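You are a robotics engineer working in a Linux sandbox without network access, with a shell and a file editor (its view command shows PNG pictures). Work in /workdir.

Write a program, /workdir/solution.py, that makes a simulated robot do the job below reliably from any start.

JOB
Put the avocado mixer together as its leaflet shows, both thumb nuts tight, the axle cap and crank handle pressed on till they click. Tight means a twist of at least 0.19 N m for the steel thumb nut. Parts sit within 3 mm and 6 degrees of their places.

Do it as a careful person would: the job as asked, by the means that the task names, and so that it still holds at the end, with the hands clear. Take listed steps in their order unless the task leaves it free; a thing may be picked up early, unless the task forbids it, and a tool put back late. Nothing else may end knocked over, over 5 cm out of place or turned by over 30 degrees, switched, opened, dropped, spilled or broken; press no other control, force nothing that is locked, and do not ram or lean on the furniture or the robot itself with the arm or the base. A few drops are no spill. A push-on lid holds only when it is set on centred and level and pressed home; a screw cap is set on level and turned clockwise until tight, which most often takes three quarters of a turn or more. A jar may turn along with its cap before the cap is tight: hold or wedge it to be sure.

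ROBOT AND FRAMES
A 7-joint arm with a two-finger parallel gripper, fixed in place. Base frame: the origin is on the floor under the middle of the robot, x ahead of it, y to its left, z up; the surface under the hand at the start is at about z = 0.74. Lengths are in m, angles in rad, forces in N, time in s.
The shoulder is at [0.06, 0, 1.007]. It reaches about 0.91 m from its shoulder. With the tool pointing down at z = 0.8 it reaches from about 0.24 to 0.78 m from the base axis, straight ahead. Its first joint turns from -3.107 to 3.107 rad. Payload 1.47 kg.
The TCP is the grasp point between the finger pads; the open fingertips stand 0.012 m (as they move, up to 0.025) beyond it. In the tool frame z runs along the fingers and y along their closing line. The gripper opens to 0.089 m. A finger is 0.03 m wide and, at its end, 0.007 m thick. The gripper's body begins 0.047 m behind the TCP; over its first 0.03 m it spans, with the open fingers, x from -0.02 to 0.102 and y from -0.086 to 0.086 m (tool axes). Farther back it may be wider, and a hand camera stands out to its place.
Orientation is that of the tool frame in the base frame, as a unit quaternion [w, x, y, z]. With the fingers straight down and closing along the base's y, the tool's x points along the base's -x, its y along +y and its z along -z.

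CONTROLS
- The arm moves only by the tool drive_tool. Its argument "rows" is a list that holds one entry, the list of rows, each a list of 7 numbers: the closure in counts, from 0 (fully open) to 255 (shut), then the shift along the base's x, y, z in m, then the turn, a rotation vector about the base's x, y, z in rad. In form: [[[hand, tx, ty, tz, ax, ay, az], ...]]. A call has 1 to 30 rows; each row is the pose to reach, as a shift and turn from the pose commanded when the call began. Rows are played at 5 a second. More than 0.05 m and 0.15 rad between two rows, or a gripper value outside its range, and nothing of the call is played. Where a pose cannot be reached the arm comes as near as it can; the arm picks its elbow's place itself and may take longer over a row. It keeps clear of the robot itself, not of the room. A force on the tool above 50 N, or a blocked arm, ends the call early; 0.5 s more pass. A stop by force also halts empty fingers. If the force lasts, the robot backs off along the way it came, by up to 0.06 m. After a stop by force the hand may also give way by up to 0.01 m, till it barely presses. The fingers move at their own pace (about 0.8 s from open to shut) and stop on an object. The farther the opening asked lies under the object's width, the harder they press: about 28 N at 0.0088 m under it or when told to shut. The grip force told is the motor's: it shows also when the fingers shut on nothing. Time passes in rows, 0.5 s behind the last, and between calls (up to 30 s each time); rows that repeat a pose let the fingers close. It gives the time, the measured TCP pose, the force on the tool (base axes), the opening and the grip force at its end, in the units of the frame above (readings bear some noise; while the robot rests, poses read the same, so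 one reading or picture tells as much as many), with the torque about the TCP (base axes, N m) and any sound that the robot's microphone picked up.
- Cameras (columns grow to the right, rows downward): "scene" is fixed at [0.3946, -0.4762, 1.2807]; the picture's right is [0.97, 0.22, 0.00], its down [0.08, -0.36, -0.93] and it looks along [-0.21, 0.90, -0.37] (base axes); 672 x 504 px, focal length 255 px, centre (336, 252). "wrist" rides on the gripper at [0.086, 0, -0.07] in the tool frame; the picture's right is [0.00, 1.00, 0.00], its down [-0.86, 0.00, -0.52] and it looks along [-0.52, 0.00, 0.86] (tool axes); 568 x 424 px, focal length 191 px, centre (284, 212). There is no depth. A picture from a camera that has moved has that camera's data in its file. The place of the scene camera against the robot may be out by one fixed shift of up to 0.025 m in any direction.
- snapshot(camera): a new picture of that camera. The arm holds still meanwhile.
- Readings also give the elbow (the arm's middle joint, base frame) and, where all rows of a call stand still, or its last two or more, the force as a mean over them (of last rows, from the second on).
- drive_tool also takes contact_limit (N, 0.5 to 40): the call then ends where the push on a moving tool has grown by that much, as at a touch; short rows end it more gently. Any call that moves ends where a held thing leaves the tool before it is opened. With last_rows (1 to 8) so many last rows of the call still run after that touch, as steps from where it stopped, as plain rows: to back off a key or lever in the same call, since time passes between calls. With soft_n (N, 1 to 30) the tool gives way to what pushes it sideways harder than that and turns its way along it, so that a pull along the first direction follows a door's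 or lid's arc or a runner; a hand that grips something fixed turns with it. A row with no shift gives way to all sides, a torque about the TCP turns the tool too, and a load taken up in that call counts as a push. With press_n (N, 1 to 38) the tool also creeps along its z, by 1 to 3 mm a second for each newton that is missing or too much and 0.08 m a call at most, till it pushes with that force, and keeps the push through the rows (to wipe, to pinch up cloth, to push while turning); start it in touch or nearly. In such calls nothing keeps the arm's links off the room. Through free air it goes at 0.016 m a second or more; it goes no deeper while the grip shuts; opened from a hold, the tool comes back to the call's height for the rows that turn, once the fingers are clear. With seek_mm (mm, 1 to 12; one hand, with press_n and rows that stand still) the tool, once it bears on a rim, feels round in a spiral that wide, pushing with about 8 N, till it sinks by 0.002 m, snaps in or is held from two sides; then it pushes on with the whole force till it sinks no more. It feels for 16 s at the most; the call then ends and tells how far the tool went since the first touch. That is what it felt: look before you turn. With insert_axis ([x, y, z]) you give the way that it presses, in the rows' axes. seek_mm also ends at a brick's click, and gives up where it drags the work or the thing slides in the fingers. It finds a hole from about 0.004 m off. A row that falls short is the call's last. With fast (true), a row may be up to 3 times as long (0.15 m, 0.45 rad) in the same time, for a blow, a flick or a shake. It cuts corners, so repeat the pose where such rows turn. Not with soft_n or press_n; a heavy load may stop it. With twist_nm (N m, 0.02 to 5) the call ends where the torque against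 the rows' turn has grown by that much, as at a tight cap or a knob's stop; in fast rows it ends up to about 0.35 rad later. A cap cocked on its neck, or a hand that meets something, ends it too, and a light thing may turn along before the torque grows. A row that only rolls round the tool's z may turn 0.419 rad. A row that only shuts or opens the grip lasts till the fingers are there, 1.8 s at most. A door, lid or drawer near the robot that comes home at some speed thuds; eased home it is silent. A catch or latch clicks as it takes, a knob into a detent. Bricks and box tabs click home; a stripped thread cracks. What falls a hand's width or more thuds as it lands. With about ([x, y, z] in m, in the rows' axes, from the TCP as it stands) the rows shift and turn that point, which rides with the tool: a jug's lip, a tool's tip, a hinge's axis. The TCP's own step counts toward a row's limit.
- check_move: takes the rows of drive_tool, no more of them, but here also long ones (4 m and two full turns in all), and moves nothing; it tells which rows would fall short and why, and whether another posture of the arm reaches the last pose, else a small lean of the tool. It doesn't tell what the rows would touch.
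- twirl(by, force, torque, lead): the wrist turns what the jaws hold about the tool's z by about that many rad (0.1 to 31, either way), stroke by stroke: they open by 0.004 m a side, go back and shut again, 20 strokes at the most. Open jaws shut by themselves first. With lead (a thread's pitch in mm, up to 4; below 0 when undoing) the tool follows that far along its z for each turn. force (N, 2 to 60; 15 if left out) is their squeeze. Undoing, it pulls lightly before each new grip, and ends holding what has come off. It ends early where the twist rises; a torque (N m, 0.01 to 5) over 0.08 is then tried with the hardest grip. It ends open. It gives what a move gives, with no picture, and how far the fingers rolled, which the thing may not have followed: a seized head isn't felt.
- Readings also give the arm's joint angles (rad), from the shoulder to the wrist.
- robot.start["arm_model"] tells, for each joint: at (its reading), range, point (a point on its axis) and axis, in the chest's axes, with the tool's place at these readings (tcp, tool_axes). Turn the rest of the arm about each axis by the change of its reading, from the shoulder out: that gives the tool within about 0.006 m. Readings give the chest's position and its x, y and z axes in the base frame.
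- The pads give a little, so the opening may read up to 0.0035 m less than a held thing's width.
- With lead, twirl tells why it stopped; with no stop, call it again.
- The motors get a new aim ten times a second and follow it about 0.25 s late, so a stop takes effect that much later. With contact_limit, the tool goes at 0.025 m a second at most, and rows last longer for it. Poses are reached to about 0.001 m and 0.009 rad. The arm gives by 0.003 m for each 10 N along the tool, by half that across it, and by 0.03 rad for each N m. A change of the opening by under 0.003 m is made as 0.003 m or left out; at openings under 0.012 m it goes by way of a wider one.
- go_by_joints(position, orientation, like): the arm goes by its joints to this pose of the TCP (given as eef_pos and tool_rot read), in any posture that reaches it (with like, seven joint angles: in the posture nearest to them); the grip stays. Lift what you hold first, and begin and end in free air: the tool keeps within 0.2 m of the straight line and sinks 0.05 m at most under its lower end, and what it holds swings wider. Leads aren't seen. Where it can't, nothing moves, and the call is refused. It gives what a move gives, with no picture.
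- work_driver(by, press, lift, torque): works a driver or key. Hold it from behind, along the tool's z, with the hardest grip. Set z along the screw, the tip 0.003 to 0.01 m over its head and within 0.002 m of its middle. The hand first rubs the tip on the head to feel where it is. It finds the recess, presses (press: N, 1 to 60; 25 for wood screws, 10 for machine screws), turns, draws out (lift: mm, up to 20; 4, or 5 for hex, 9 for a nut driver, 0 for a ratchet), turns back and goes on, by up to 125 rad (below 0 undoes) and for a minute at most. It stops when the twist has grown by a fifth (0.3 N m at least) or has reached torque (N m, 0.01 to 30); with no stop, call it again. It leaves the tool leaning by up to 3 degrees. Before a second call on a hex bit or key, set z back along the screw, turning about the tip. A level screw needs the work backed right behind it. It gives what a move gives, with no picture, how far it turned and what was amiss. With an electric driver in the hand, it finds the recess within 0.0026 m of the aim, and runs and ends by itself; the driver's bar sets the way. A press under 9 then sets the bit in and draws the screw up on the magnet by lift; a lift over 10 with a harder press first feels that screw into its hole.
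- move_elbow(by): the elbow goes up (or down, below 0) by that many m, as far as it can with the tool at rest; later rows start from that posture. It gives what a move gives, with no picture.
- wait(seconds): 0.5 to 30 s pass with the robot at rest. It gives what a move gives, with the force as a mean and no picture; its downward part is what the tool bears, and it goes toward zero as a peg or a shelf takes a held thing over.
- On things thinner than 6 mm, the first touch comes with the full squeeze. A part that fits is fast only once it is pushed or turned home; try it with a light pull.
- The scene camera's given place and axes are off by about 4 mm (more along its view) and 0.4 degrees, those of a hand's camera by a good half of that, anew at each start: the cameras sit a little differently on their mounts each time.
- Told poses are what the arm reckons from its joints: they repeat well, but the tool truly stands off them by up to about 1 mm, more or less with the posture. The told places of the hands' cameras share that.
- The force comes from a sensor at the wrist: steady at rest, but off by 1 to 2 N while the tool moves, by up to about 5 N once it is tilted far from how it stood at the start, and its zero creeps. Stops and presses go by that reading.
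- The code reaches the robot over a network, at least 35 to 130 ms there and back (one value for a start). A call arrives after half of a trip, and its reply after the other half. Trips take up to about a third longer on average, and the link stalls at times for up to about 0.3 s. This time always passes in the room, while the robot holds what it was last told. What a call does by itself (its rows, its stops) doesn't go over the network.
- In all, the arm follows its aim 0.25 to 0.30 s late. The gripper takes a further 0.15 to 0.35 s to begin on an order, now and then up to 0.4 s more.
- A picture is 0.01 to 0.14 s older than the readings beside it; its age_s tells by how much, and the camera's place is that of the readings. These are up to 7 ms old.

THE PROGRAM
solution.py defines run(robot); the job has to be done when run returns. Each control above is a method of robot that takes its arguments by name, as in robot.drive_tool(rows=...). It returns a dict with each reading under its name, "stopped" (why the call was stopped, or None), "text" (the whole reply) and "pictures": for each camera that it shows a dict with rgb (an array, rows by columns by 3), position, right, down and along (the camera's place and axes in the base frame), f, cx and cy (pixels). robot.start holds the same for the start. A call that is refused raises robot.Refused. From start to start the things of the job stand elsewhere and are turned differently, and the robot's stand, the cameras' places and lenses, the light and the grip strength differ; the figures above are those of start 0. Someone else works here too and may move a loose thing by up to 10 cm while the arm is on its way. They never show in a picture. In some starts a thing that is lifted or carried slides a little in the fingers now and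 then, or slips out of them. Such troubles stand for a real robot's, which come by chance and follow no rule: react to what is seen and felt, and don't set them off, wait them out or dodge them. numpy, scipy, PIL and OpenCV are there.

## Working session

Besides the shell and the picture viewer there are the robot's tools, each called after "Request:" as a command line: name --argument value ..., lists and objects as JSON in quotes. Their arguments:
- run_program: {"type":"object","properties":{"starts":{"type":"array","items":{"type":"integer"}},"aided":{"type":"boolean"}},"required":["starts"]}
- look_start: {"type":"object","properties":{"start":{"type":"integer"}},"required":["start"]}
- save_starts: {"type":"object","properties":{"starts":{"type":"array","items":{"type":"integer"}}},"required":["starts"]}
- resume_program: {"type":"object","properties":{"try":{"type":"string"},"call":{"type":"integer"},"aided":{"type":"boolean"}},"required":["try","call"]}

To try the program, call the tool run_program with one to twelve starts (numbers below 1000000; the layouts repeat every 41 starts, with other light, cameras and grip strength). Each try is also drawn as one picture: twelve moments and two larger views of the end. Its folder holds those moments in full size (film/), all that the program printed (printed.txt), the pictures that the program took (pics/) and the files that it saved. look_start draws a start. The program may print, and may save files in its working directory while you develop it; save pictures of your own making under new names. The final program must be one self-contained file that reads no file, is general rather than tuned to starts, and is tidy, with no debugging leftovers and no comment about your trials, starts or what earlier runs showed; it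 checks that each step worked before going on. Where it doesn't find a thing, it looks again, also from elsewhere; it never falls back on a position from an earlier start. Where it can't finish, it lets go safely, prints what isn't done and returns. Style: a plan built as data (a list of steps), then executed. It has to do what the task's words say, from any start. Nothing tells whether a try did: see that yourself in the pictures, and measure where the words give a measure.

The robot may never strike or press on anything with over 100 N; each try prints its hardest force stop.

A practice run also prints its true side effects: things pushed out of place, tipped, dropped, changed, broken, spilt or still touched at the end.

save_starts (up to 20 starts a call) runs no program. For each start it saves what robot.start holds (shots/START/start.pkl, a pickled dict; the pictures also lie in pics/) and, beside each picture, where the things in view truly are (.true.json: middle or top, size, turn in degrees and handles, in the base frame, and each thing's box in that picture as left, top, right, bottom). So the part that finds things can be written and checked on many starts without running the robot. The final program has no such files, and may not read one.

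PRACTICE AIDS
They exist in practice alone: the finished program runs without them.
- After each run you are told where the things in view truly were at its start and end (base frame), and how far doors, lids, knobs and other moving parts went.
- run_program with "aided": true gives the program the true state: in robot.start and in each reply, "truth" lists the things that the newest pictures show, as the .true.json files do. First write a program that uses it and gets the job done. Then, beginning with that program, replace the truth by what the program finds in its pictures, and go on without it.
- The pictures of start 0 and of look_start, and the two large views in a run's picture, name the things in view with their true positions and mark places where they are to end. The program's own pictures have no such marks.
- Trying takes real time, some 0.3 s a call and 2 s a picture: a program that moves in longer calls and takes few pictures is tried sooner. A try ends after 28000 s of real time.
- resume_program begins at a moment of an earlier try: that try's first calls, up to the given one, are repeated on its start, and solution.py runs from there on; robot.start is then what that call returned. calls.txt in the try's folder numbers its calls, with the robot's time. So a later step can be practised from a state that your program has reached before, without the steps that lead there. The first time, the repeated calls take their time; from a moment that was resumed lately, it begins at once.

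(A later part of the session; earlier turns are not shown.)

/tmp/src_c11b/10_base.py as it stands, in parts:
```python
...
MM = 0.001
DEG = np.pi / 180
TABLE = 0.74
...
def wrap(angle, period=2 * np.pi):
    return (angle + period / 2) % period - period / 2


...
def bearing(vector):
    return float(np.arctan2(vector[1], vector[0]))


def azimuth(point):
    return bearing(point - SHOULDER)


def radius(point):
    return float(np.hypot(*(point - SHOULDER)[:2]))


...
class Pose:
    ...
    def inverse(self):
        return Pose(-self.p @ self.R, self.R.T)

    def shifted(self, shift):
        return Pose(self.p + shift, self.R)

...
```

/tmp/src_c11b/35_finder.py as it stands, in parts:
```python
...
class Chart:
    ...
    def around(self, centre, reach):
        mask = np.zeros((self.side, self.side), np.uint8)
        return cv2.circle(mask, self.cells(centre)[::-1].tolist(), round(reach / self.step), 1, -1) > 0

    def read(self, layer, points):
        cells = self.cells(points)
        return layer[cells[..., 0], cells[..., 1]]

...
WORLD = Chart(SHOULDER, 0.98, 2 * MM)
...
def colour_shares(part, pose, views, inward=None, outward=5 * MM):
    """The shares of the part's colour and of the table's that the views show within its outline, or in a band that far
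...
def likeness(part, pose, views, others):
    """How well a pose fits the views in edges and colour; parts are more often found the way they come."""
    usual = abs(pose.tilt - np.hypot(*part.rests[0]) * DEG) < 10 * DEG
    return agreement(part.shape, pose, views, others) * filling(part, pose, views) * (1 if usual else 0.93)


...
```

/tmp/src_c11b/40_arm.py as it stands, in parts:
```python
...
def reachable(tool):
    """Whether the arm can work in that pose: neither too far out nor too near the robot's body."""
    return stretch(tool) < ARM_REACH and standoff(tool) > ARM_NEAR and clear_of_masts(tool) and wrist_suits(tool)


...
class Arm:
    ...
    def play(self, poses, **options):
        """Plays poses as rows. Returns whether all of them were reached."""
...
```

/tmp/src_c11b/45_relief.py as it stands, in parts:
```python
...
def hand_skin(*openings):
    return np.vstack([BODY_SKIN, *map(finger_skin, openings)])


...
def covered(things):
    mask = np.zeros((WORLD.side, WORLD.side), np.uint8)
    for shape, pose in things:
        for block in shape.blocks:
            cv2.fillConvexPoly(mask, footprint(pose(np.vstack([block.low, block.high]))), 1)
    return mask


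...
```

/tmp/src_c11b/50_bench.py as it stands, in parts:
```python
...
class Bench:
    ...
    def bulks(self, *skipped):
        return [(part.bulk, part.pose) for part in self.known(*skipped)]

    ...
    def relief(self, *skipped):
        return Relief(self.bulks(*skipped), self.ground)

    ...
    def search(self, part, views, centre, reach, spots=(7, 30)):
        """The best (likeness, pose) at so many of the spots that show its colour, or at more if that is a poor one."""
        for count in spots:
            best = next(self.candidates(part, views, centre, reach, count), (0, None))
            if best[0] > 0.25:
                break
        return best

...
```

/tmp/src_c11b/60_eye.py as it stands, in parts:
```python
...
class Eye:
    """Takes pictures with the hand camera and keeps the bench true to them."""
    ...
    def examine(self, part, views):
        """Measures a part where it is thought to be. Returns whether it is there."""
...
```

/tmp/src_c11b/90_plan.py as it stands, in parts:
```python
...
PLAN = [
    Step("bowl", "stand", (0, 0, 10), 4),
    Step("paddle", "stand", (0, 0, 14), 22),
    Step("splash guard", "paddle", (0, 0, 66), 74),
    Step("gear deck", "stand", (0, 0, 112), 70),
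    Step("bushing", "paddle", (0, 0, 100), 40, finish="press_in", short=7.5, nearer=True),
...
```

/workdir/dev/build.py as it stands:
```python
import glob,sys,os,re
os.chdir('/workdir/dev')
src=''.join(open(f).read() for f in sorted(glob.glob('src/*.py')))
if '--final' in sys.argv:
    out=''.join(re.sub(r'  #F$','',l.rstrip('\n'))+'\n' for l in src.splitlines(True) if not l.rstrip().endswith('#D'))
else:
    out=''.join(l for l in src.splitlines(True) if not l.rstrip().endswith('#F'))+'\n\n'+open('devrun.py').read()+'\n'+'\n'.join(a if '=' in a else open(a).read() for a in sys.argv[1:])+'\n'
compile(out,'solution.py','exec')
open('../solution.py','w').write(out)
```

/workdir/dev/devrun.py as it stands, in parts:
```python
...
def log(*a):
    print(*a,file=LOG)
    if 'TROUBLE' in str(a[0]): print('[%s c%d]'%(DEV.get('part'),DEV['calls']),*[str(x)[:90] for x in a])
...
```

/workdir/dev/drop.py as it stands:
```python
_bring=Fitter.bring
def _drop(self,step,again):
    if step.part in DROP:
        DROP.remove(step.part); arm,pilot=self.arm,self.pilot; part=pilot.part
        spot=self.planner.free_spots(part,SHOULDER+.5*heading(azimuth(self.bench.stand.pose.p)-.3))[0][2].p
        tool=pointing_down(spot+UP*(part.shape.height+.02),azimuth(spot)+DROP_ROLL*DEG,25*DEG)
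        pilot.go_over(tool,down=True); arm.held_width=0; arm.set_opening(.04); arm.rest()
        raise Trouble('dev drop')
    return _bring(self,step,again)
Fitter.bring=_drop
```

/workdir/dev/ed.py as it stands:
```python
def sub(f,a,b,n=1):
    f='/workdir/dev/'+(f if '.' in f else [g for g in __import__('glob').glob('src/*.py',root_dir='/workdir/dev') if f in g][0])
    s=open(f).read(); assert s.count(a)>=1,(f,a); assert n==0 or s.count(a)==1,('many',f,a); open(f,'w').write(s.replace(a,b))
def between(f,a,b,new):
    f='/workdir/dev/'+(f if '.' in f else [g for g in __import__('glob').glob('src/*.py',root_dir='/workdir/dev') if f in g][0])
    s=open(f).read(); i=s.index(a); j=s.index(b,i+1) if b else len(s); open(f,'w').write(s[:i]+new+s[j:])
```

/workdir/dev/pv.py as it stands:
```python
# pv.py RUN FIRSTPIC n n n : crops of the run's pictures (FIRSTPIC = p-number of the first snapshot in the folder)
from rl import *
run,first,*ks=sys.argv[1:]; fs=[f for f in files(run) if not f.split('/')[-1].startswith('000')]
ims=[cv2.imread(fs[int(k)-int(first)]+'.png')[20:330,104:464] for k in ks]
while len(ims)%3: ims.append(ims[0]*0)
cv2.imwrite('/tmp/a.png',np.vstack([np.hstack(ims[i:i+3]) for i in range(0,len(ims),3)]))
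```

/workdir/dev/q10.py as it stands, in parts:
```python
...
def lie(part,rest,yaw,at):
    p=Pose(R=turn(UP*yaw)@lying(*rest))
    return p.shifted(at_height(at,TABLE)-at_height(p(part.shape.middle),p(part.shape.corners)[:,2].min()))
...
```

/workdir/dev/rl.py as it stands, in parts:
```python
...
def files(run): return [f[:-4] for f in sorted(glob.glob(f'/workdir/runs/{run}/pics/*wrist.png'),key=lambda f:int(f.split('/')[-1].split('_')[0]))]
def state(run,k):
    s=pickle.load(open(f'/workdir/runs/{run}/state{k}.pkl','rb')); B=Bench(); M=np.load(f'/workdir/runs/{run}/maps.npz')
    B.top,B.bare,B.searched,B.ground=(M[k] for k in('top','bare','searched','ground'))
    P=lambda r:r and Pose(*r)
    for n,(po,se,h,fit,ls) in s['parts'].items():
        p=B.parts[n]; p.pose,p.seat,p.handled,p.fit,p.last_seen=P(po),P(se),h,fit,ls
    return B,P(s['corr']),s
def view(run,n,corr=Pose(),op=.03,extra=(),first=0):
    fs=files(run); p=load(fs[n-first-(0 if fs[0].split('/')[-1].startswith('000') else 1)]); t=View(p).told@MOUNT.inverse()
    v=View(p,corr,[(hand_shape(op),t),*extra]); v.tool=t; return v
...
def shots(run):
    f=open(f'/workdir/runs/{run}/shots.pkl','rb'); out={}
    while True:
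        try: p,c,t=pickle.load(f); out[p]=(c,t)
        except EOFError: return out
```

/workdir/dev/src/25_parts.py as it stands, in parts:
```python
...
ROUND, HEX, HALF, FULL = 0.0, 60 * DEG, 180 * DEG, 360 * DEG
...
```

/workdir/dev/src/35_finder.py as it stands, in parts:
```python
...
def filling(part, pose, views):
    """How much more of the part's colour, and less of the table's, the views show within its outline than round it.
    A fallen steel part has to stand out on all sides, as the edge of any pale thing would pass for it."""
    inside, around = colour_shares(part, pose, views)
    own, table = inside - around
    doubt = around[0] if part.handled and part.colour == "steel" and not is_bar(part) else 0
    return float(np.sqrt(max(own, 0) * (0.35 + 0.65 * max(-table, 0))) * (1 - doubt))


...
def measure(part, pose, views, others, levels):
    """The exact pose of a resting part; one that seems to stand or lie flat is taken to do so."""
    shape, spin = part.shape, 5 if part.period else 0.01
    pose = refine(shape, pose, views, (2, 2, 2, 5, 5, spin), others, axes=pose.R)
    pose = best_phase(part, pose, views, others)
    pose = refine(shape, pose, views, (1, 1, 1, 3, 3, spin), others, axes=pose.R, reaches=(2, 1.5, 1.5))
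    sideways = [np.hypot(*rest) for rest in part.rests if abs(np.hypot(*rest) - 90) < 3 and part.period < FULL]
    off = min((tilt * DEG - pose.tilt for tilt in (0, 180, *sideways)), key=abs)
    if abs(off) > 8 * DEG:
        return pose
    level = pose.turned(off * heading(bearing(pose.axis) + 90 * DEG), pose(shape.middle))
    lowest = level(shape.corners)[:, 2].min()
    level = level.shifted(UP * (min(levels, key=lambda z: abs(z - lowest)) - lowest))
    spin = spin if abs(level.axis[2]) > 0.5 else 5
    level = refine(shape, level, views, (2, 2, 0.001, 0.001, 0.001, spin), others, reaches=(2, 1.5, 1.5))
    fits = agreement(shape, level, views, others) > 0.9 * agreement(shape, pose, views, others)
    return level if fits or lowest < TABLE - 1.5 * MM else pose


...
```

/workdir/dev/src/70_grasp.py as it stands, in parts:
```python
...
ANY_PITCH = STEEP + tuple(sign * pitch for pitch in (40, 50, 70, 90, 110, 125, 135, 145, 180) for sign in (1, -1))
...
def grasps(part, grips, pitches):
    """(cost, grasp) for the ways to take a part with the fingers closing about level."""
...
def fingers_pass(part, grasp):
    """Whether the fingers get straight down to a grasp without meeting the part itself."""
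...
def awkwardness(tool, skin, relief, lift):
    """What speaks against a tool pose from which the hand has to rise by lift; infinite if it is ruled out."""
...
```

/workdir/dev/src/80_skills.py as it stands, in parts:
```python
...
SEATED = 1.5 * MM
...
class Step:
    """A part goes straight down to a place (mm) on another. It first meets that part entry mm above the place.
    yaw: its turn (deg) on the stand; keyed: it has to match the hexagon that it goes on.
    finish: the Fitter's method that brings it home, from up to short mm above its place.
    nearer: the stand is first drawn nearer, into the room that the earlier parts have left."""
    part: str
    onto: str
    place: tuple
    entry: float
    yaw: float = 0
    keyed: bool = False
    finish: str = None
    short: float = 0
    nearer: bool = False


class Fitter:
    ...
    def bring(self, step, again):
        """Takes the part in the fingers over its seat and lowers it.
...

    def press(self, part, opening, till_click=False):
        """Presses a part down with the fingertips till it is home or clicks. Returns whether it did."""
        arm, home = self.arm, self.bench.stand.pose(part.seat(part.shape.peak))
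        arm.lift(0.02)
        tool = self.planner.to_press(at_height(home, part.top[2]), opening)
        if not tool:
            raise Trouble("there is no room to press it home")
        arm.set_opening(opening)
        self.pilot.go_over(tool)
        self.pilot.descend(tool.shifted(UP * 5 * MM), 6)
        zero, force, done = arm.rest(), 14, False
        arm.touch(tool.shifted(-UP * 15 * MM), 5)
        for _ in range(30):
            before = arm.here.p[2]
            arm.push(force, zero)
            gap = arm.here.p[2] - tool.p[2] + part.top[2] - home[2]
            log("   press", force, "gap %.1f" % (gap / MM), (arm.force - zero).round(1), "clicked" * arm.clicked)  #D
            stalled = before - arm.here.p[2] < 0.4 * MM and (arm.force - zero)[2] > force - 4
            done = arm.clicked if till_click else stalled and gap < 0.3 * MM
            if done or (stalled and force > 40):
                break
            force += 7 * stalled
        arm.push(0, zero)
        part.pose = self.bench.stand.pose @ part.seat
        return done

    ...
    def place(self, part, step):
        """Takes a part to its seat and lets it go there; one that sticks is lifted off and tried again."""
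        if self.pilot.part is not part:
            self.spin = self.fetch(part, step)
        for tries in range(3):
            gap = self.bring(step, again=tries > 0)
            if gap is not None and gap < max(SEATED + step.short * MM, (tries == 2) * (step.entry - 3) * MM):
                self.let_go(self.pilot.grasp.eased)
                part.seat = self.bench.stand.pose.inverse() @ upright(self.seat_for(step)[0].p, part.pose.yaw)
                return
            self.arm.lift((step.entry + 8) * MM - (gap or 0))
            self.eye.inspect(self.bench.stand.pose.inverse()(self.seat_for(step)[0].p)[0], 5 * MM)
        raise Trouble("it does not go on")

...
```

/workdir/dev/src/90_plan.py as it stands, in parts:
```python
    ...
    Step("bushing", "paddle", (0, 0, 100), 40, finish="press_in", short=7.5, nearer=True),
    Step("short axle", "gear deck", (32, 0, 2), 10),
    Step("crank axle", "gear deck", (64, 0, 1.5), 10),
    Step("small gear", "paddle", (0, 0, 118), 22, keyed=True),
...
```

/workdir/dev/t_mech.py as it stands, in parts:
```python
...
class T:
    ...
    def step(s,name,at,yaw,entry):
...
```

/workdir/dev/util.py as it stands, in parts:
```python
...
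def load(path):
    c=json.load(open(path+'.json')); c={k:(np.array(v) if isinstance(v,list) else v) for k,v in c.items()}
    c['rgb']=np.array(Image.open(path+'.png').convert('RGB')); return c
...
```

```bash
cd /workdir/dev && cat > q11.py <<'EOF'
src=open('q10.py').read().split('k,N=map')[0]; exec(src)
run,k='044_start81',5
B,c,s=state(run,k); part=B.parts[PLAN[k].part]; a,b=part.middle,B.stand.pose.p; rng=np.random.default_rng(1); n=0
part.pose=None
while n<8:
    at=a+(b-a)*rng.uniform(0,.9)+rng.normal(0,.03,3); pose=lie(part,part.rests[0],rng.uniform(0,FULL),at); pts=pose(part.shape.skin)
    low=covered([(sh,po) for sh,po in B.bulks(part) if po(sh.corners)[:,2].min()<TABLE+.005 and sh is not B.parts['bowl'].shape])
    if WORLD.read(low,pts).any() or not WORLD.read(B.bare,pts).all(): continue
    n+=1; part.pose=pose; part.handled=True; R=B.relief(part)
    G=list(grasps(part,[*part.grips,*part.spare],ANY_PITCH)); rr=[g for _,g in G if reachable(pose@g.tool)]
    ok=[g for g in rr if awkwardness(pose@g.tool,hand_skin(g.width,g.opened),R,.035)<np.inf]; ok2=[g for g in ok if fingers_pass(part,g)]
    print('in stand frame',(B.stand.pose.inverse()(at)[:2]/MM).round(),'r %.2f'%radius(at),'axis az %.0f'%(wrap(bearing(pose.axis)-azimuth(at))/DEG),len(G),len(rr),len(ok),len(ok2))
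print('crank axle',(B.stand.pose.inverse()(B.parts['crank axle'].middle)[:2]/MM).round())
EOF
python q11.py
```

```text
in stand frame [162. -15.] r 0.66 axis az -166 8874 1050 0 0
in stand frame [ 62. -69.] r 0.58 axis az -92 8874 6582 0 0
in stand frame [120. -66.] r 0.59 axis az 141 8874 2970 0 0
in stand frame [116. -55.] r 0.60 axis az -42 8874 2797 0 0
in stand frame [ 64. -92.] r 0.56 axis az -132 8874 3997 86 86
in stand frame [147. -32.] r 0.64 axis az 134 8874 3422 42 42
in stand frame [122. -93.] r 0.57 axis az 85 8874 6840 236 236
in stand frame [109. -55.] r 0.60 axis az 152 8874 1809 0 0
crank axle [219. -87.]
```

```bash
cd /workdir/dev && cp -r src /tmp/src_c11c; python build.py 'DROP=["paddle","short axle","crank axle"]' DROP_ROLL=40 STOP=7 drop.py
```

```text
(no output)
```

Request:
run_program --starts '[72,77,81,35]' --aided true

```text
start 72: the program ran to its end; ended at 1017 s after 563 calls; force stops 0; side effects: none; picture: runs/046_start72/film.png
truly, at the start (base frame, m): mixer stand middle [0.476, 0.45, 0.831], turned 55.0 degrees; mixer bowl middle [0.357, 0.588, 0.778], turned 54.0 degrees; splash guard middle [0.577, 0.307, 0.751], turned -32.0 degrees; mashing paddle middle [0.138, 0.511, 0.82], turned -47.0 degrees; gear deck middle [0.365, 0.324, 0.761], turned -45.0 degrees; top plate middle [0.313, 0.271, 0.758], turned -45.0 degrees; short axle middle [0.456, 0.188, 0.772], turned -28.0 degrees; crank axle middle [0.499, 0.166, 0.791], turned -28.0 degrees; brass bushing middle [0.527, -0.051, 0.749], turned -2.0 degrees; small gear middle [0.021, 0.418, 0.75], turned 180.0 degrees; double gear middle [0.25, 0.21, 0.758], turned 25.0 degrees; drive gear middle [0.345, 0.123, 0.758], turned -86.0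 degrees; spacer sleeve middle [0.412, 0.107, 0.759], turned 145.0 degrees; spacer sleeve middle [0.584, 0.046, 0.759], turned 91.0 degrees; crank arm middle [-0.012, 0.513, 0.755], turned -154.0 degrees; steel thumb nut middle [0.693, 0.139, 0.747], turned -81.0 degrees
truly, at the end (base frame, m): mixer stand middle [0.451, 0.437, 0.831], turned -12.0 degrees; mixer bowl middle [0.451, 0.437, 0.788], turned -5.0 degrees; splash guard middle [0.451, 0.437, 0.831], turned -14.0 degrees; mashing paddle middle [0.451, 0.437, 0.824], turned 170.0 degrees; gear deck middle [0.451, 0.436, 0.858], turned 168.0 degrees; top plate middle [0.312, 0.271, 0.758], turned -44.0 degrees; short axle middle [0.42, 0.443, 0.88], turned 152.0 degrees; crank axle middle [0.388, 0.45, 0.899], turned -56.0 degrees; brass bushing middle [0.451, 0.436, 0.863], turned 62.0 degrees; small gear middle [0.021, 0.418, 0.75], turned 180.0 degrees; double gear middle [0.25, 0.21, 0.758], turned 25.0 degrees; spacer sleeve middle [0.412, 0.107, 0.759], turned 145.0 degrees; spacer sleeve middle [0.584, 0.046, 0.759], turned 91.0 degrees; crank arm middle [-0.012, 0.513, 0.755], turned -154.0 degrees; steel thumb nut middle [0.693, 0.139, 0.747], turned -81.0 degrees; steel thumb nut middle [0.623, 0.068, 0.747], turned 147.0 degrees
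[paddle c126]   TROUBLE dev drop
[paddle c143]   TROUBLE it slipped out of the fingers
[bushing c373]   TROUBLE it does not sit in its place
[short axle c404]   TROUBLE dev drop
[crank axle c484]   TROUBLE dev drop
[crank axle c498]   TROUBLE the fingers did not close on it as they should

start 77: the program ran to its end; ended at 933 s after 489 calls; force stops 0; side effects: none; picture: runs/046_start77/film.png
truly, at the start (base frame, m): mixer stand middle [0.616, -0.089, 0.831], turned -91.0 degrees; mixer bowl middle [0.571, 0.131, 0.778], turned 102.0 degrees; splash guard middle [0.557, -0.337, 0.751], turned 0.0 degrees; mashing paddle middle [0.429, 0.192, 0.82], turned -90.0 degrees; gear deck middle [0.418, -0.137, 0.761], turned -96.0 degrees; top plate middle [0.344, -0.129, 0.758], turned -96.0 degrees; short axle middle [0.428, -0.29, 0.772], turned -96.0 degrees; crank axle middle [0.423, -0.338, 0.791], turned -96.0 degrees; brass bushing middle [0.293, -0.406, 0.749], turned 151.0 degrees; small gear middle [0.347, -0.283, 0.75], turned 15.0 degrees; double gear middle [0.279, 0.173, 0.758], turned -164.0 degrees; drive gear middle [0.496, -0.012, 0.758], turned 111.0 degrees; spacer sleeve middle [0.503, -0.155, 0.759], turned -105.0 degrees; spacer sleeve middle [0.611, -0.457, 0.759], turned 150.0 degrees; crank arm middle [0.425, 0.091, 0.771], turned 13.0 degrees; steel thumb nut middle [0.503, -0.235, 0.747], turned 6.0 degrees
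truly, at the end (base frame, m): mixer stand middle [0.616, -0.089, 0.831], turned -91.0 degrees; mixer bowl middle [0.617, -0.089, 0.788], turned 22.0 degrees; splash guard middle [0.616, -0.088, 0.831], turned 18.0 degrees; mashing paddle middle [0.617, -0.089, 0.824], turned 117.0 degrees; gear deck middle [0.616, -0.089, 0.858], turned -91.0 degrees; top plate middle [0.344, -0.129, 0.758], turned -96.0 degrees; short axle middle [0.616, -0.121, 0.88], turned -125.0 degrees; crank axle middle [0.615, -0.153, 0.899], turned -50.0 degrees; brass bushing middle [0.616, -0.089, 0.863], turned -164.0 degrees; small gear middle [0.347, -0.283, 0.75], turned 15.0 degrees; double gear middle [0.279, 0.173, 0.758], turned -164.0 degrees; drive gear middle [0.496, -0.012, 0.758], turned 111.0 degrees; spacer sleeve middle [0.503, -0.155, 0.759], turned -105.0 degrees; spacer sleeve middle [0.611, -0.457, 0.759], turned 150.0 degrees; crank arm middle [0.425, 0.091, 0.771], turned 13.0 degrees; steel thumb nut middle [0.535, -0.236, 0.747], turned 9.0 degrees
[paddle c69]   TROUBLE dev drop
[paddle c85]   TROUBLE it slipped out of the fingers
[paddle c139]   TROUBLE it slipped out of the fingers
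[short axle c315]   TROUBLE dev drop
[crank axle c370]   TROUBLE dev drop
[crank axle c401]   TROUBLE the fingers met something on their way down
[crank axle c420]   TROUBLE it slipped out of the fingers

start 81: the program ran to its end; ended at 1100 s after 499 calls; force stops 0; side effects: mixer spacer1 on the floor; picture: runs/046_start81/film.png
truly, at the start (base frame, m): mixer stand middle [0.544, 0.417, 0.831], turned -45.0 degrees; mixer bowl middle [0.458, 0.651, 0.778], turned 59.0 degrees; splash guard middle [0.778, 0.25, 0.751], turned -46.0 degrees; mashing paddle middle [0.255, 0.548, 0.82], turned -45.0 degrees; gear deck middle [0.444, 0.296, 0.761], turned -36.0 degrees; top plate middle [0.4, 0.236, 0.758], turned -36.0 degrees; short axle middle [0.622, 0.243, 0.772], turned -69.0 degrees; crank axle middle [0.639, 0.198, 0.791], turned -69.0 degrees; brass bushing middle [0.66, -0.007, 0.749], turned 37.0 degrees; small gear middle [0.412, 0.559, 0.75], turned -149.0 degrees; double gear middle [0.318, 0.616, 0.758], turned 67.0 degrees; drive gear middle [0.241, 0.349, 0.758], turned -180.0 degrees; spacer sleeve middle [0.706, 0.062, 0.759], turned 13.0 degrees; spacer sleeve middle [0.606, 0.011, 0.759], turned -44.0 degrees; crank arm middle [0.154, 0.476, 0.755], turned -15.0 degrees; steel thumb nut middle [0.632, 0.525, 0.747], turned 78.0 degrees
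truly, at the end (base frame, m): mixer stand middle [0.544, 0.417, 0.831], turned -45.0 degrees; mixer bowl middle [0.544, 0.417, 0.788], turned 45.0 degrees; splash guard middle [0.544, 0.417, 0.831], turned -16.0 degrees; mashing paddle middle [0.544, 0.417, 0.824], turned 179.0 degrees; gear deck middle [0.544, 0.417, 0.858], turned -45.0 degrees; top plate middle [0.4, 0.236, 0.758], turned -36.0 degrees; short axle middle [0.566, 0.394, 0.88], turned -115.0 degrees; crank axle middle [0.589, 0.372, 0.899], turned -163.0 degrees; brass bushing middle [0.544, 0.417, 0.863], turned 82.0 degrees; small gear middle [0.412, 0.559, 0.75], turned -149.0 degrees; double gear middle [0.318, 0.616, 0.758], turned 67.0 degrees; drive gear middle [0.241, 0.349, 0.758], turned -180.0 degrees; spacer sleeve middle [0.706, 0.062, 0.759], turned 13.0 degrees; crank arm middle [0.154, 0.476, 0.755], turned -15.0 degrees; steel thumb nut middle [0.617, 0.082, 0.747], turned 43.0 degrees; steel thumb nut middle [0.674, 0.139, 0.747], turned 118.0 degrees
[paddle c80]   TROUBLE dev drop
[short axle c211]   TROUBLE dev drop
[short axle c293]   TROUBLE it is nowhere to be seen
[short axle c375]   TROUBLE it is nowhere to be seen
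[crank axle c428]   TROUBLE dev drop

start 35: the program ran to its end; ended at 996 s after 507 calls; force stops 0; side effects: none; picture: runs/046_start35/film.png
truly, at the start (base frame, m): mixer stand middle [0.106, 0.61, 0.831], turned 83.0 degrees; mixer bowl middle [-0.073, 0.617, 0.778], turned -14.0 degrees; splash guard middle [0.391, 0.545, 0.751], turned 10.0 degrees; mashing paddle middle [-0.107, 0.418, 0.82], turned 0.0 degrees; gear deck middle [0.196, 0.426, 0.761], turned 6.0 degrees; top plate middle [0.203, 0.353, 0.758], turned 6.0 degrees; short axle middle [0.392, 0.41, 0.772], turned 2.0 degrees; crank axle middle [0.44, 0.411, 0.791], turned 2.0 degrees; brass bushing middle [0.304, 0.271, 0.749], turned -70.0 degrees; small gear middle [0.118, 0.271, 0.75], turned -163.0 degrees; double gear middle [0.024, 0.301, 0.758], turned -37.0 degrees; drive gear middle [0.193, 0.272, 0.758], turned -152.0 degrees; spacer sleeve middle [0.393, 0.657, 0.759], turned -9.0 degrees; spacer sleeve middle [0.511, 0.31, 0.759], turned 27.0 degrees; crank arm middle [-0.201, 0.341, 0.755], turned 89.0 degrees; steel thumb nut middle [0.501, 0.652, 0.747], turned 145.0 degrees
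truly, at the end (base frame, m): mixer stand middle [0.107, 0.567, 0.831], turned 51.0 degrees; mixer bowl middle [0.107, 0.568, 0.788], turned -38.0 degrees; splash guard middle [0.106, 0.567, 0.831], turned 35.0 degrees; mashing paddle middle [0.107, 0.567, 0.824], turned 83.0 degrees; gear deck middle [0.107, 0.567, 0.858], turned -129.0 degrees; top plate middle [0.203, 0.353, 0.758], turned 6.0 degrees; short axle middle [0.085, 0.535, 0.868], turned 46.0 degrees; crank axle middle [0.067, 0.517, 0.899], turned -6.0 degrees; brass bushing middle [0.107, 0.566, 0.863], turned -33.0 degrees; small gear middle [0.118, 0.271, 0.75], turned -163.0 degrees; double gear middle [0.024, 0.301, 0.758], turned -37.0 degrees; drive gear middle [0.193, 0.272, 0.758], turned -152.0 degrees; spacer sleeve middle [0.442, 0.331, 0.759], turned -9.0 degrees; spacer sleeve middle [0.511, 0.31, 0.759], turned 27.0 degrees; crank arm middle [-0.201, 0.341, 0.755], turned 89.0 degrees; steel thumb nut middle [0.501, 0.652, 0.747], turned 145.0 degrees
[paddle c127]   TROUBLE dev drop
[short axle c318]   TROUBLE dev drop
[crank axle c456]   TROUBLE dev drop
```

```bash
cd /workdir/dev; awk '/^== 5 /,/^== 7 /' ../runs/046_start35/log.txt | grep -v "row 1$" | grep -v "twist\|there?\| inf$" | cut -c1-135 | tail -32; cat > q12.py <<'EOF'
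from rl import *
run,name=sys.argv[1:3]; last=None
for p,(c,T) in shots(run).items():
    now=sorted((tuple(np.round(t['centre'],2)),t.get('tilt')) for t in T if t['name']==name)
    for e in now:
        if not last or e not in last: print(p,c,*e[0],e[1],end=' | ')
    last=(last or [])+now
EOF
python q12.py 046_start35 "short axle"; echo; python q12.py 046_start81 "spacer sleeve"; echo;  python q12.py 046_start81 "short axle"
```

```text
   stand stayed? 0.46 of 0.54
   gap 7.2 [-0.4 -0.3] [ 0.2 -0.1  0.8] 
   gap 3.8 [-3.8 -0.2] [0.3 0.3 0.1] 
   gap 0.5 [-2.2 -0. ] [0.2 0.3 0.7] 
   stand jump 0.6 fit 0.55
   seated? 0.38 0.37 [ 0.1  0.3 -4.2] [0.  0.3 2.4] tilt 0.6
   seat c444 p132 ERR [ 2.4  6.5 12.5] tilt 0/90 stand ERR [ 0.4 -0.   0. ] tilt 0/0 dyaw 0.3
== 6 crank axle call 444 t=879 cpu=214
   located c448 p134 [0.44  0.411 0.791] r 0.56 fit 0.43 ERR [-0.2  0.1  0.5] tilt 0/0 dyaw -2.0
   plan crank axle 7 0.3 pitch 0 8.66 [ 0.  0. 70.] roll -17 -8
   picked w 9.0 [-0.2 -0.   0.1] [-0.3 -0.7  0.4]
  TROUBLE dev drop
   search crank axle 0.30
   located c465 p139 [0.34  0.463 0.745] r 0.54 fit 0.49 ERR [-0.9  0.5  0.8] tilt 90/90 dyaw 0.0
   plan crank axle 4 3.4 pitch 90 6 [ 0.   0.  88.5] roll 35 35
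   picked w 8.2 [-0.4  0.  -2. ] [-0.  -0.8  0.7]
   plan crank axle 31 3.5 pitch -90 9.5 [ 0.  0. 20.] roll 37 88
   picked w 10.1 [-0.5  0.  -2.1] [-0.3 -1.   0.8]
   search crank axle 0.30
   located c484 p143 [0.347 0.487 0.745] r 0.57 fit 0.47 ERR [ 0.  -1.5  0.8] tilt 90/90 dyaw -1.0
   plan crank axle 4 3.6 pitch 90 6 [ 0.   0.  88.5] roll 84 84
   picked w 8.2 [-0.  -0.  -1.9] [-0.2 -0.8  1.1]
   plan crank axle 13 12.7 pitch -34 9.5 [ 0.   0.  66.6] roll 93 -34
   picked w 10.1 [ 0.2 -0.  -0.4] [-1.4  0.4  0.8]
   hold 0.49 0.47 [0. 0. 0.] [ 0. -8.  0.] 
   in hand c498 p146 ERR [-0.1  0.1  0.1] tilt 0/0 dyaw 12.3
   stand stayed? 0.52 of 0.55
   gap 0.5 [-0.7  0.1] [-0.1 -0.3  0.7] 
   stand jump 0.2 fit 0.55
   seated? 0.38 0.35 [-0.3 -0.9 -6. ] [0.6 0.1 2.5] tilt 0.5
   seat c507 p148 ERR [ 0.4 -0.2 -0. ] tilt 0/0 dyaw 9.8 stand ERR [0.3 0.  0. ] tilt 0/0 dyaw 0.3
== 7 small gear call 507 t=996 cpu=232
1 3 0.39 0.41 0.77 0 | 93 321 0.34 0.49 0.74 90 | 130 404 0.08 0.54 0.94 10 | 131 442 0.08 0.54 0.87 90 | 
1 6 0.61 0.01 0.76 0 | 1 6 0.71 0.06 0.76 0 | 28 83 1.08 -0.15 0.01 90 | 
2 8 0.62 0.24 0.77 0 | 60 214 0.54 0.05 0.74 90 | 141 395 0.61 0.0 0.74 90 | 144 406 0.57 0.39 0.91 0 | 145 413 0.57 0.39 0.88 0 | 
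```

```bash
cd /workdir/dev && awk '/^== 5 /,/^== 6 /' ../runs/046_start81/log.txt | grep -v "row 1$" | grep -v "twist\|there?\| inf$\|holder" | cut -c1-100 | sed -n 5,16p; echo; awk '/^== 5 /,/^== 6 /' ../runs/046_start35/log.txt | grep -v "row 1$" | grep -v "twist\|there?\| inf$\|holder" | cut -c1-120 | tail -14 | head -7; grep -h -A4 "plan crank axle 4 [0-9]" ../runs/046_*/log.txt | grep picked | cut -c1-40; python pv.py 046_start81 1 60 61 62
```

```text
  TROUBLE dev drop
   search short axle 0.16
   not at short axle [0.539 0.048 0.744] 1
   search short axle 0.18
   not at short axle [0.514 0.24  0.744] 2
   search short axle 0.00
   not at short axle [0.674 0.255 0.744] 3
   search short axle 0.14
   not at short axle [0.649 0.208 0.758] 4
   search short axle 0.17
   not at short axle [0.542 0.045 0.744] 5
   search short axle 0.15

   search short axle 0.22
   located c396 p128 [0.339 0.495 0.743] r 0.57 fit 0.47 ERR [ 1.7  2.  -1.4] tilt 80/90
   plan short axle 13 5.0 pitch -55 8 [ 0.   0.  45.9] roll 45 67
   picked w 8.2 [ 1.3  0.  -0.6] [-2.  -0.9  0.8]
   hold 0.54 0.58 [-2.5  0.  -1.7] [0. 0. 0.] 
   in hand c404 p130 ERR [ 2.  -1.  -2.7] tilt 0/10
   stand stayed? 0.46 of 0.54
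   picked w 8.2 [-0.4  0.  -2. ] [-0.  -
   picked w 8.2 [-0.  -0.  -1.9] [-0.2 -
   picked w 0.0 [-0.4  0.   0.1] [0.7 0.
   picked w 5.6 [ 0.1 -0.   0.1] [0.5 0.
   picked w 8.0 [ 0.2  0.  -2. ] [ 0.  -
   picked w 8.0 [-0.  -0.  -2.5] [ 0.  -
   picked w 8.0 [ 0.1 -0.  -2.4] [ 0.  -
   picked w 6.1 [-0.4 -0.  -2.8] [ 0.1 -
   picked w 8.2 [-0.3  0.  -2.3] [-0.4 -
```

View /tmp/a.png

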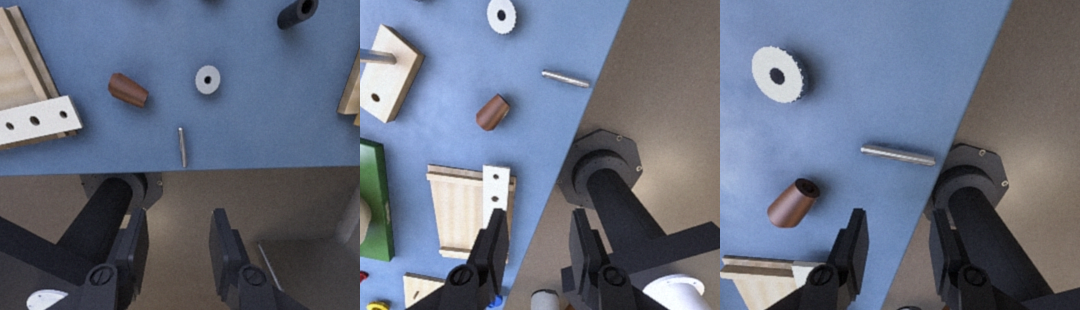

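```bash
cd /workdir/dev && cat > q13.py <<'EOF'
from rl import *
import re,tf; tf.log=log=lambda *a:None
for run in ('046_start81','046_start35','046_start72','046_start77'):
  T=open(f'/workdir/runs/{run}/log.txt').read(); S=shots(run); fs=files(run)
  cams=[np.array(json.load(open(f+'.json')).get('position',[0,0,9])) if 0 else load(f)['position'] for f in fs]
  off=0 if fs[0].split('/')[-1].startswith('000') else 1
  for k,name in ((5,'short axle'),(6,'crank axle')):
    B,corr,s=state(run,k); part=B.parts[name]; part.handled=True; E=Eye.__new__(Eye); E.bench=B
    sec=re.search(r'== %d .*?(?=\n== )'%k,T,re.S).group(0).split('dev drop')[1]; seen=[]
    for m in re.finditer(r'(?:not at %s|located c\d+ p\d+) \[([^\]]*)\]'%name,sec):
        spot=np.array(m.group(1).split(),float)
        if spot[2]>.762 or any(np.linalg.norm(spot-q)<.01 for q in seen): continue
        seen.append(spot)
        near=[n for n in range(s['pics']+3,len(fs)-2) if all(np.linalg.norm((cams[j-off]-spot)[:2])<.1 and cams[j-off][2]<.93 for j in (n,n+1))]
        if not near: continue
        n=near[0]; V=[view(run,j,corr,.04) for j in (n,n+1)]; part.pose=None
        part.pose=B.search(part,V,spot,.02,[2])[1]
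        if not part.pose: continue
        E.examine(part,V); i,a=colour_shares(part,part.pose,V)
        true=any(t['name']==name and np.linalg.norm(part.middle-t['centre'])<.008 for t in S[n][1])
        print(run[-2:],name[:5],'TRUE ' if true else 'false','fit %.2f like %.2f'%(part.fit,likeness(part,part.pose,V,[])),'own %.2f/%.2f table %.2f/%.2f'%(i[0],a[0],i[1],a[1]))
EOF
timeout 550 python q13.py
```

```text
81 short TRUE  fit 0.46 like 0.16 own 0.52/0.19 table 0.47/0.81
81 short false fit 0.52 like 0.17 own 0.23/0.05 table 0.03/0.51
81 short TRUE  fit 0.45 like 0.16 own 0.51/0.19 table 0.48/0.81
81 short false fit 0.60 like 0.17 own 0.22/0.08 table 0.00/0.47
81 crank false fit 0.20 like 0.00 own 0.05/0.06 table 0.02/0.17
81 crank TRUE  fit 0.41 like 0.11 own 0.34/0.11 table 0.66/0.88
35 short TRUE  fit 0.46 like 0.10 own 0.39/0.23 table 0.59/0.78
35 short false fit 0.53 like 0.22 own 0.42/0.08 table 0.06/0.45
35 short TRUE  fit 0.46 like 0.10 own 0.39/0.23 table 0.59/0.78
35 crank false fit 0.53 like 0.30 own 0.52/0.02 table 0.46/0.97
35 crank false fit 0.52 like 0.30 own 0.52/0.02 table 0.46/0.97
72 short TRUE  fit 0.45 like 0.20 own 0.58/0.16 table 0.42/0.85
72 short false fit 0.33 like 0.06 own 0.18/0.09 table 0.28/0.66
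72 crank false fit 0.47 like 0.22 own 0.67/0.16 table 0.30/0.75
77 short TRUE  fit 0.48 like 0.37 own 0.71/0.00 table 0.29/1.00
77 crank TRUE  fit 0.56 like 0.32 own 0.52/0.02 table 0.47/0.93
77 crank TRUE  fit 0.56 like 0.32 own 0.52/0.02 table 0.47/0.93
77 crank false fit 0.16 like 0.00 own 0.00/0.05 table 0.65/0.59
77 crank TRUE  fit 0.56 like 0.32 own 0.52/0.02 table 0.47/0.93
```

```bash
cd /workdir/dev && cat > e_tmp.py <<'EOF'
from ed import *
sub('finder','''    A fallen steel part has to stand out on all sides, as the edge of any pale thing would pass for it."""''','''    A fallen steel part has to stand out on all sides, as the edge of any pale thing would pass for it.
    A shaft mirrors the table, so bare table all round it may count instead."""''')
sub('finder','''    return float(np.sqrt(max(own, 0) * (0.35 + 0.65 * max(-table, 0))) * (1 - doubt))
''','''    alone = 2 * around[1] ** 2 if part.handled and part.home else 0
    return float(np.sqrt(max(own, 0)) * max(np.sqrt(0.35 + 0.65 * max(-table, 0)) * (1 - doubt), alone))
''')
sub('finder','if abs(off) > 8 * DEG:','if abs(off) > (20 if part.home else 8) * DEG:')
sub('finder','''    return level if fits or lowest < TABLE - 1.5 * MM else pose
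''','''    sunk = part.home and pose(shape.corners)[:, 2].min() < TABLE - 1.5 * MM
    return level if fits or sunk else pose
''')
sub('skills','''    def press(self, part, opening''','''    def in_hole(self):
        """Whether the shaft in the fingers meets a wall on both sides."""
        middle, side, forces = self.arm.aim, self.arm.aim.R[:, 1], []
        for way in (-1, 1):
            self.arm.play([middle.shifted(way * 1.5 * MM * side)] * 4)
            forces.append(self.arm.force @ side)
        self.arm.play([middle])
        log("   wiggle", np.round(forces, 1))  #D
        return forces[0] - forces[1] > 2

    def press(self, part, opening''')
sub('skills','''        for tries in range(3):
            gap = self.bring(step, again=tries > 0)
            if gap is not None and gap < max(SEATED + step.short * MM, (tries == 2) * (step.entry - 3) * MM):
''','''        for again, last in ((False, False), (True, False), (True, True)):
            gap = self.bring(step, again)
            down = gap is not None and gap < max(SEATED + step.short * MM, last * (step.entry - 3) * MM)
            if down and (last or not step.wiggle or self.in_hole()):
''')
sub('skills','''    nearer: the stand is first drawn nearer, into the room that the earlier parts have left."""''','''    nearer: the stand is first drawn nearer, into the room that the earlier parts have left.
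    wiggle: it would topple beside its hole, so it is felt to be in that before it is let go."""''')
sub('skills','''    nearer: bool = False
''','''    nearer: bool = False
    wiggle: bool = False
''')
sub('plan','(32, 0, 2), 10),','(32, 0, 2), 10, wiggle=True),')
sub('plan','(64, 0, 1.5), 10),','(64, 0, 1.5), 10, wiggle=True),')
EOF
python e_tmp.py && cp -r src /tmp/src_c11d; grep -h "^== [56] " ../runs/046_start35/log.txt ../runs/046_start81/log.txt; python build.py 'DROP=["short axle"]' DROP_ROLL=40 STOP=7 drop.py
```

```text
== 5 short axle call 305 t=605 cpu=130
== 6 crank axle call 444 t=879 cpu=214
== 5 short axle call 198 t=378 cpu=51
== 6 crank axle call 415 t=922 cpu=284
```

```bash
cd /workdir; ls; ls dev dev/src; wc -l dev/src/* solution.py; ls -d /workdir/tries/* 2>/dev/null | tail -8
```

```text
dev
pics
runs
shots
solution.py
start0
dev:
build.py
cal0.pkl
d1.py
d2.py
devrun.py
dimfit.py
drop.py
e1.py
e2.py
e3.py
e4.py
e5.py
e6.py
e7.py
e8.py
e_tmp.py
ed.py
ex1.py
fd.py
h1.py
homestat.py
hs.py
lay.py
leaf.py
m1.py
motion0.py
p1.py
p2.py
p3.py
p4.py
p5.py
p6.py
p7.py
p8.py
p9.py
pv.py
q1.py
q10.py
q11.py
q12.py
q13.py
q2.py
q3.py
q4.py
q5.py
q6.py
q7.py
q8.py
q9.py
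rank1.py
rank2.py
rl.py
seatstat.py
sm.py
src
ss.py
t1.py
t_b.py
t_inner.py
t_mech.py
t_survey.py
tb.py
tf.py
tp.py
util.py
v1.py
v12.py
v2.py
v3.py
v4.py
v5.py
v6.py
v7.py
v8.py
v9.py
w1.py
w2.py
x_scan.py
x_scan2.py
x_wheel.py

dev/src:
10_base.py
20_shapes.py
25_parts.py
30_vision.py
35_finder.py
40_arm.py
45_relief.py
50_bench.py
55_pilot.py
60_eye.py
70_grasp.py
80_skills.py
90_plan.py
   123 dev/src/10_base.py
   118 dev/src/20_shapes.py
   182 dev/src/25_parts.py
   204 dev/src/30_vision.py
   232 dev/src/35_finder.py
   257 dev/src/40_arm.py
   122 dev/src/45_relief.py
   151 dev/src/50_bench.py
    54 dev/src/55_pilot.py
   306 dev/src/60_eye.py
   312 dev/src/70_grasp.py
   419 dev/src/80_skills.py
    65 dev/src/90_plan.py
  2621 solution.py
  5166 total
```

```bash
cd /workdir; cat dev/drop.py; cat dev/build.py; cat dev/sm.py; cat dev/ed.py
```

```text
_bring=Fitter.bring
def _drop(self,step,again):
    if step.part in DROP:
        DROP.remove(step.part); arm,pilot=self.arm,self.pilot; part=pilot.part
        spot=self.planner.free_spots(part,SHOULDER+.5*heading(azimuth(self.bench.stand.pose.p)-.3))[0][2].p
        tool=pointing_down(spot+UP*(part.shape.height+.02),azimuth(spot)+DROP_ROLL*DEG,25*DEG)
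        pilot.go_over(tool,down=True); arm.held_width=0; arm.set_opening(.04); arm.rest()
        raise Trouble('dev drop')
    return _bring(self,step,again)
Fitter.bring=_drop
import glob,sys,os,re
os.chdir('/workdir/dev')
src=''.join(open(f).read() for f in sorted(glob.glob('src/*.py')))
if '--final' in sys.argv:
    out=''.join(re.sub(r'  #F$','',l.rstrip('\n'))+'\n' for l in src.splitlines(True) if not l.rstrip().endswith('#D'))
else:
    out=''.join(l for l in src.splitlines(True) if not l.rstrip().endswith('#F'))+'\n\n'+open('devrun.py').read()+'\n'+'\n'.join(a if '=' in a else open(a).read() for a in sys.argv[1:])+'\n'
compile(out,'solution.py','exec')
open('../solution.py','w').write(out)
# compact summary of a run's logs: python sm.py 022 [starts]
import sys,glob,re
import numpy as np
for d in sorted(glob.glob(f'/workdir/runs/{sys.argv[1]}_start*'),key=lambda d:int(d.split('start')[1])):
    if len(sys.argv)>2 and d.split('start')[1] not in sys.argv[2:]: continue
    L=open(d+'/log.txt').read().split('\n'); print('#####',d.split('/')[-1]); head='prep'; shown=None; n=0; gaps=0
    for i,l in enumerate(L):
        s=l.strip(); show=False
        if s.startswith('=='): head=' '.join(s.split()[1:-2]); gaps=0; n=0
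        if s.startswith('gap'): gaps+=1; show=gaps>1 or (L[i+1].strip().split() or [''])[0] in('gap','twist','seek')
        if s.startswith(('TROUBLE','seek','tighten','not at','twist','NOTE')) or (s.startswith('>>') and 'out of reach, approached as far as the arm can row 1' not in s and 'heard snap' not in s): show=True
        if s.startswith('calibration') and 'missing []' not in s: show=True
        if s.startswith('press') and not L[i+1].strip().startswith(('press','>>')): show=True
        m=re.search(r'ERR \[([^\]]*)\]',s)
        if m and np.abs([float(x) for x in m.group(1).split()]).max()>2.6: show=True
        if s.startswith('located') and float(s.split('fit ')[1][:4])<.36: show=True
        if s.startswith('stand jump') and float(s.split()[2])>2 and head!='prep': show=True
        if s.startswith('plan') and 'pitch' in s and abs(float(s.split('pitch ')[1].split()[0]))>20: show=True
        if s.startswith('seated?'):
            a,b=map(float,s.split()[1:3]); show=a<.33 or b>1.1*a or float(s.split()[-1])>3.5
        if s.startswith('hold '):
            a,b=map(float,s.split()[1:3]); show=a<.3 or b>1.06*a
        if show:
            n+=1
            if n>12: continue
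            if shown!=head: print(' ['+head+']'); shown=head
            print('   ',re.sub(r'\s+',' ',s)[:125])
def sub(f,a,b,n=1):
    f='/workdir/dev/'+(f if '.' in f else [g for g in __import__('glob').glob('src/*.py',root_dir='/workdir/dev') if f in g][0])
    s=open(f).read(); assert s.count(a)>=1,(f,a); assert n==0 or s.count(a)==1,('many',f,a); open(f,'w').write(s.replace(a,b))
def between(f,a,b,new):
    f='/workdir/dev/'+(f if '.' in f else [g for g in __import__('glob').glob('src/*.py',root_dir='/workdir/dev') if f in g][0])
    s=open(f).read(); i=s.index(a); j=s.index(b,i+1) if b else len(s); open(f,'w').write(s[:i]+new+s[j:])
```

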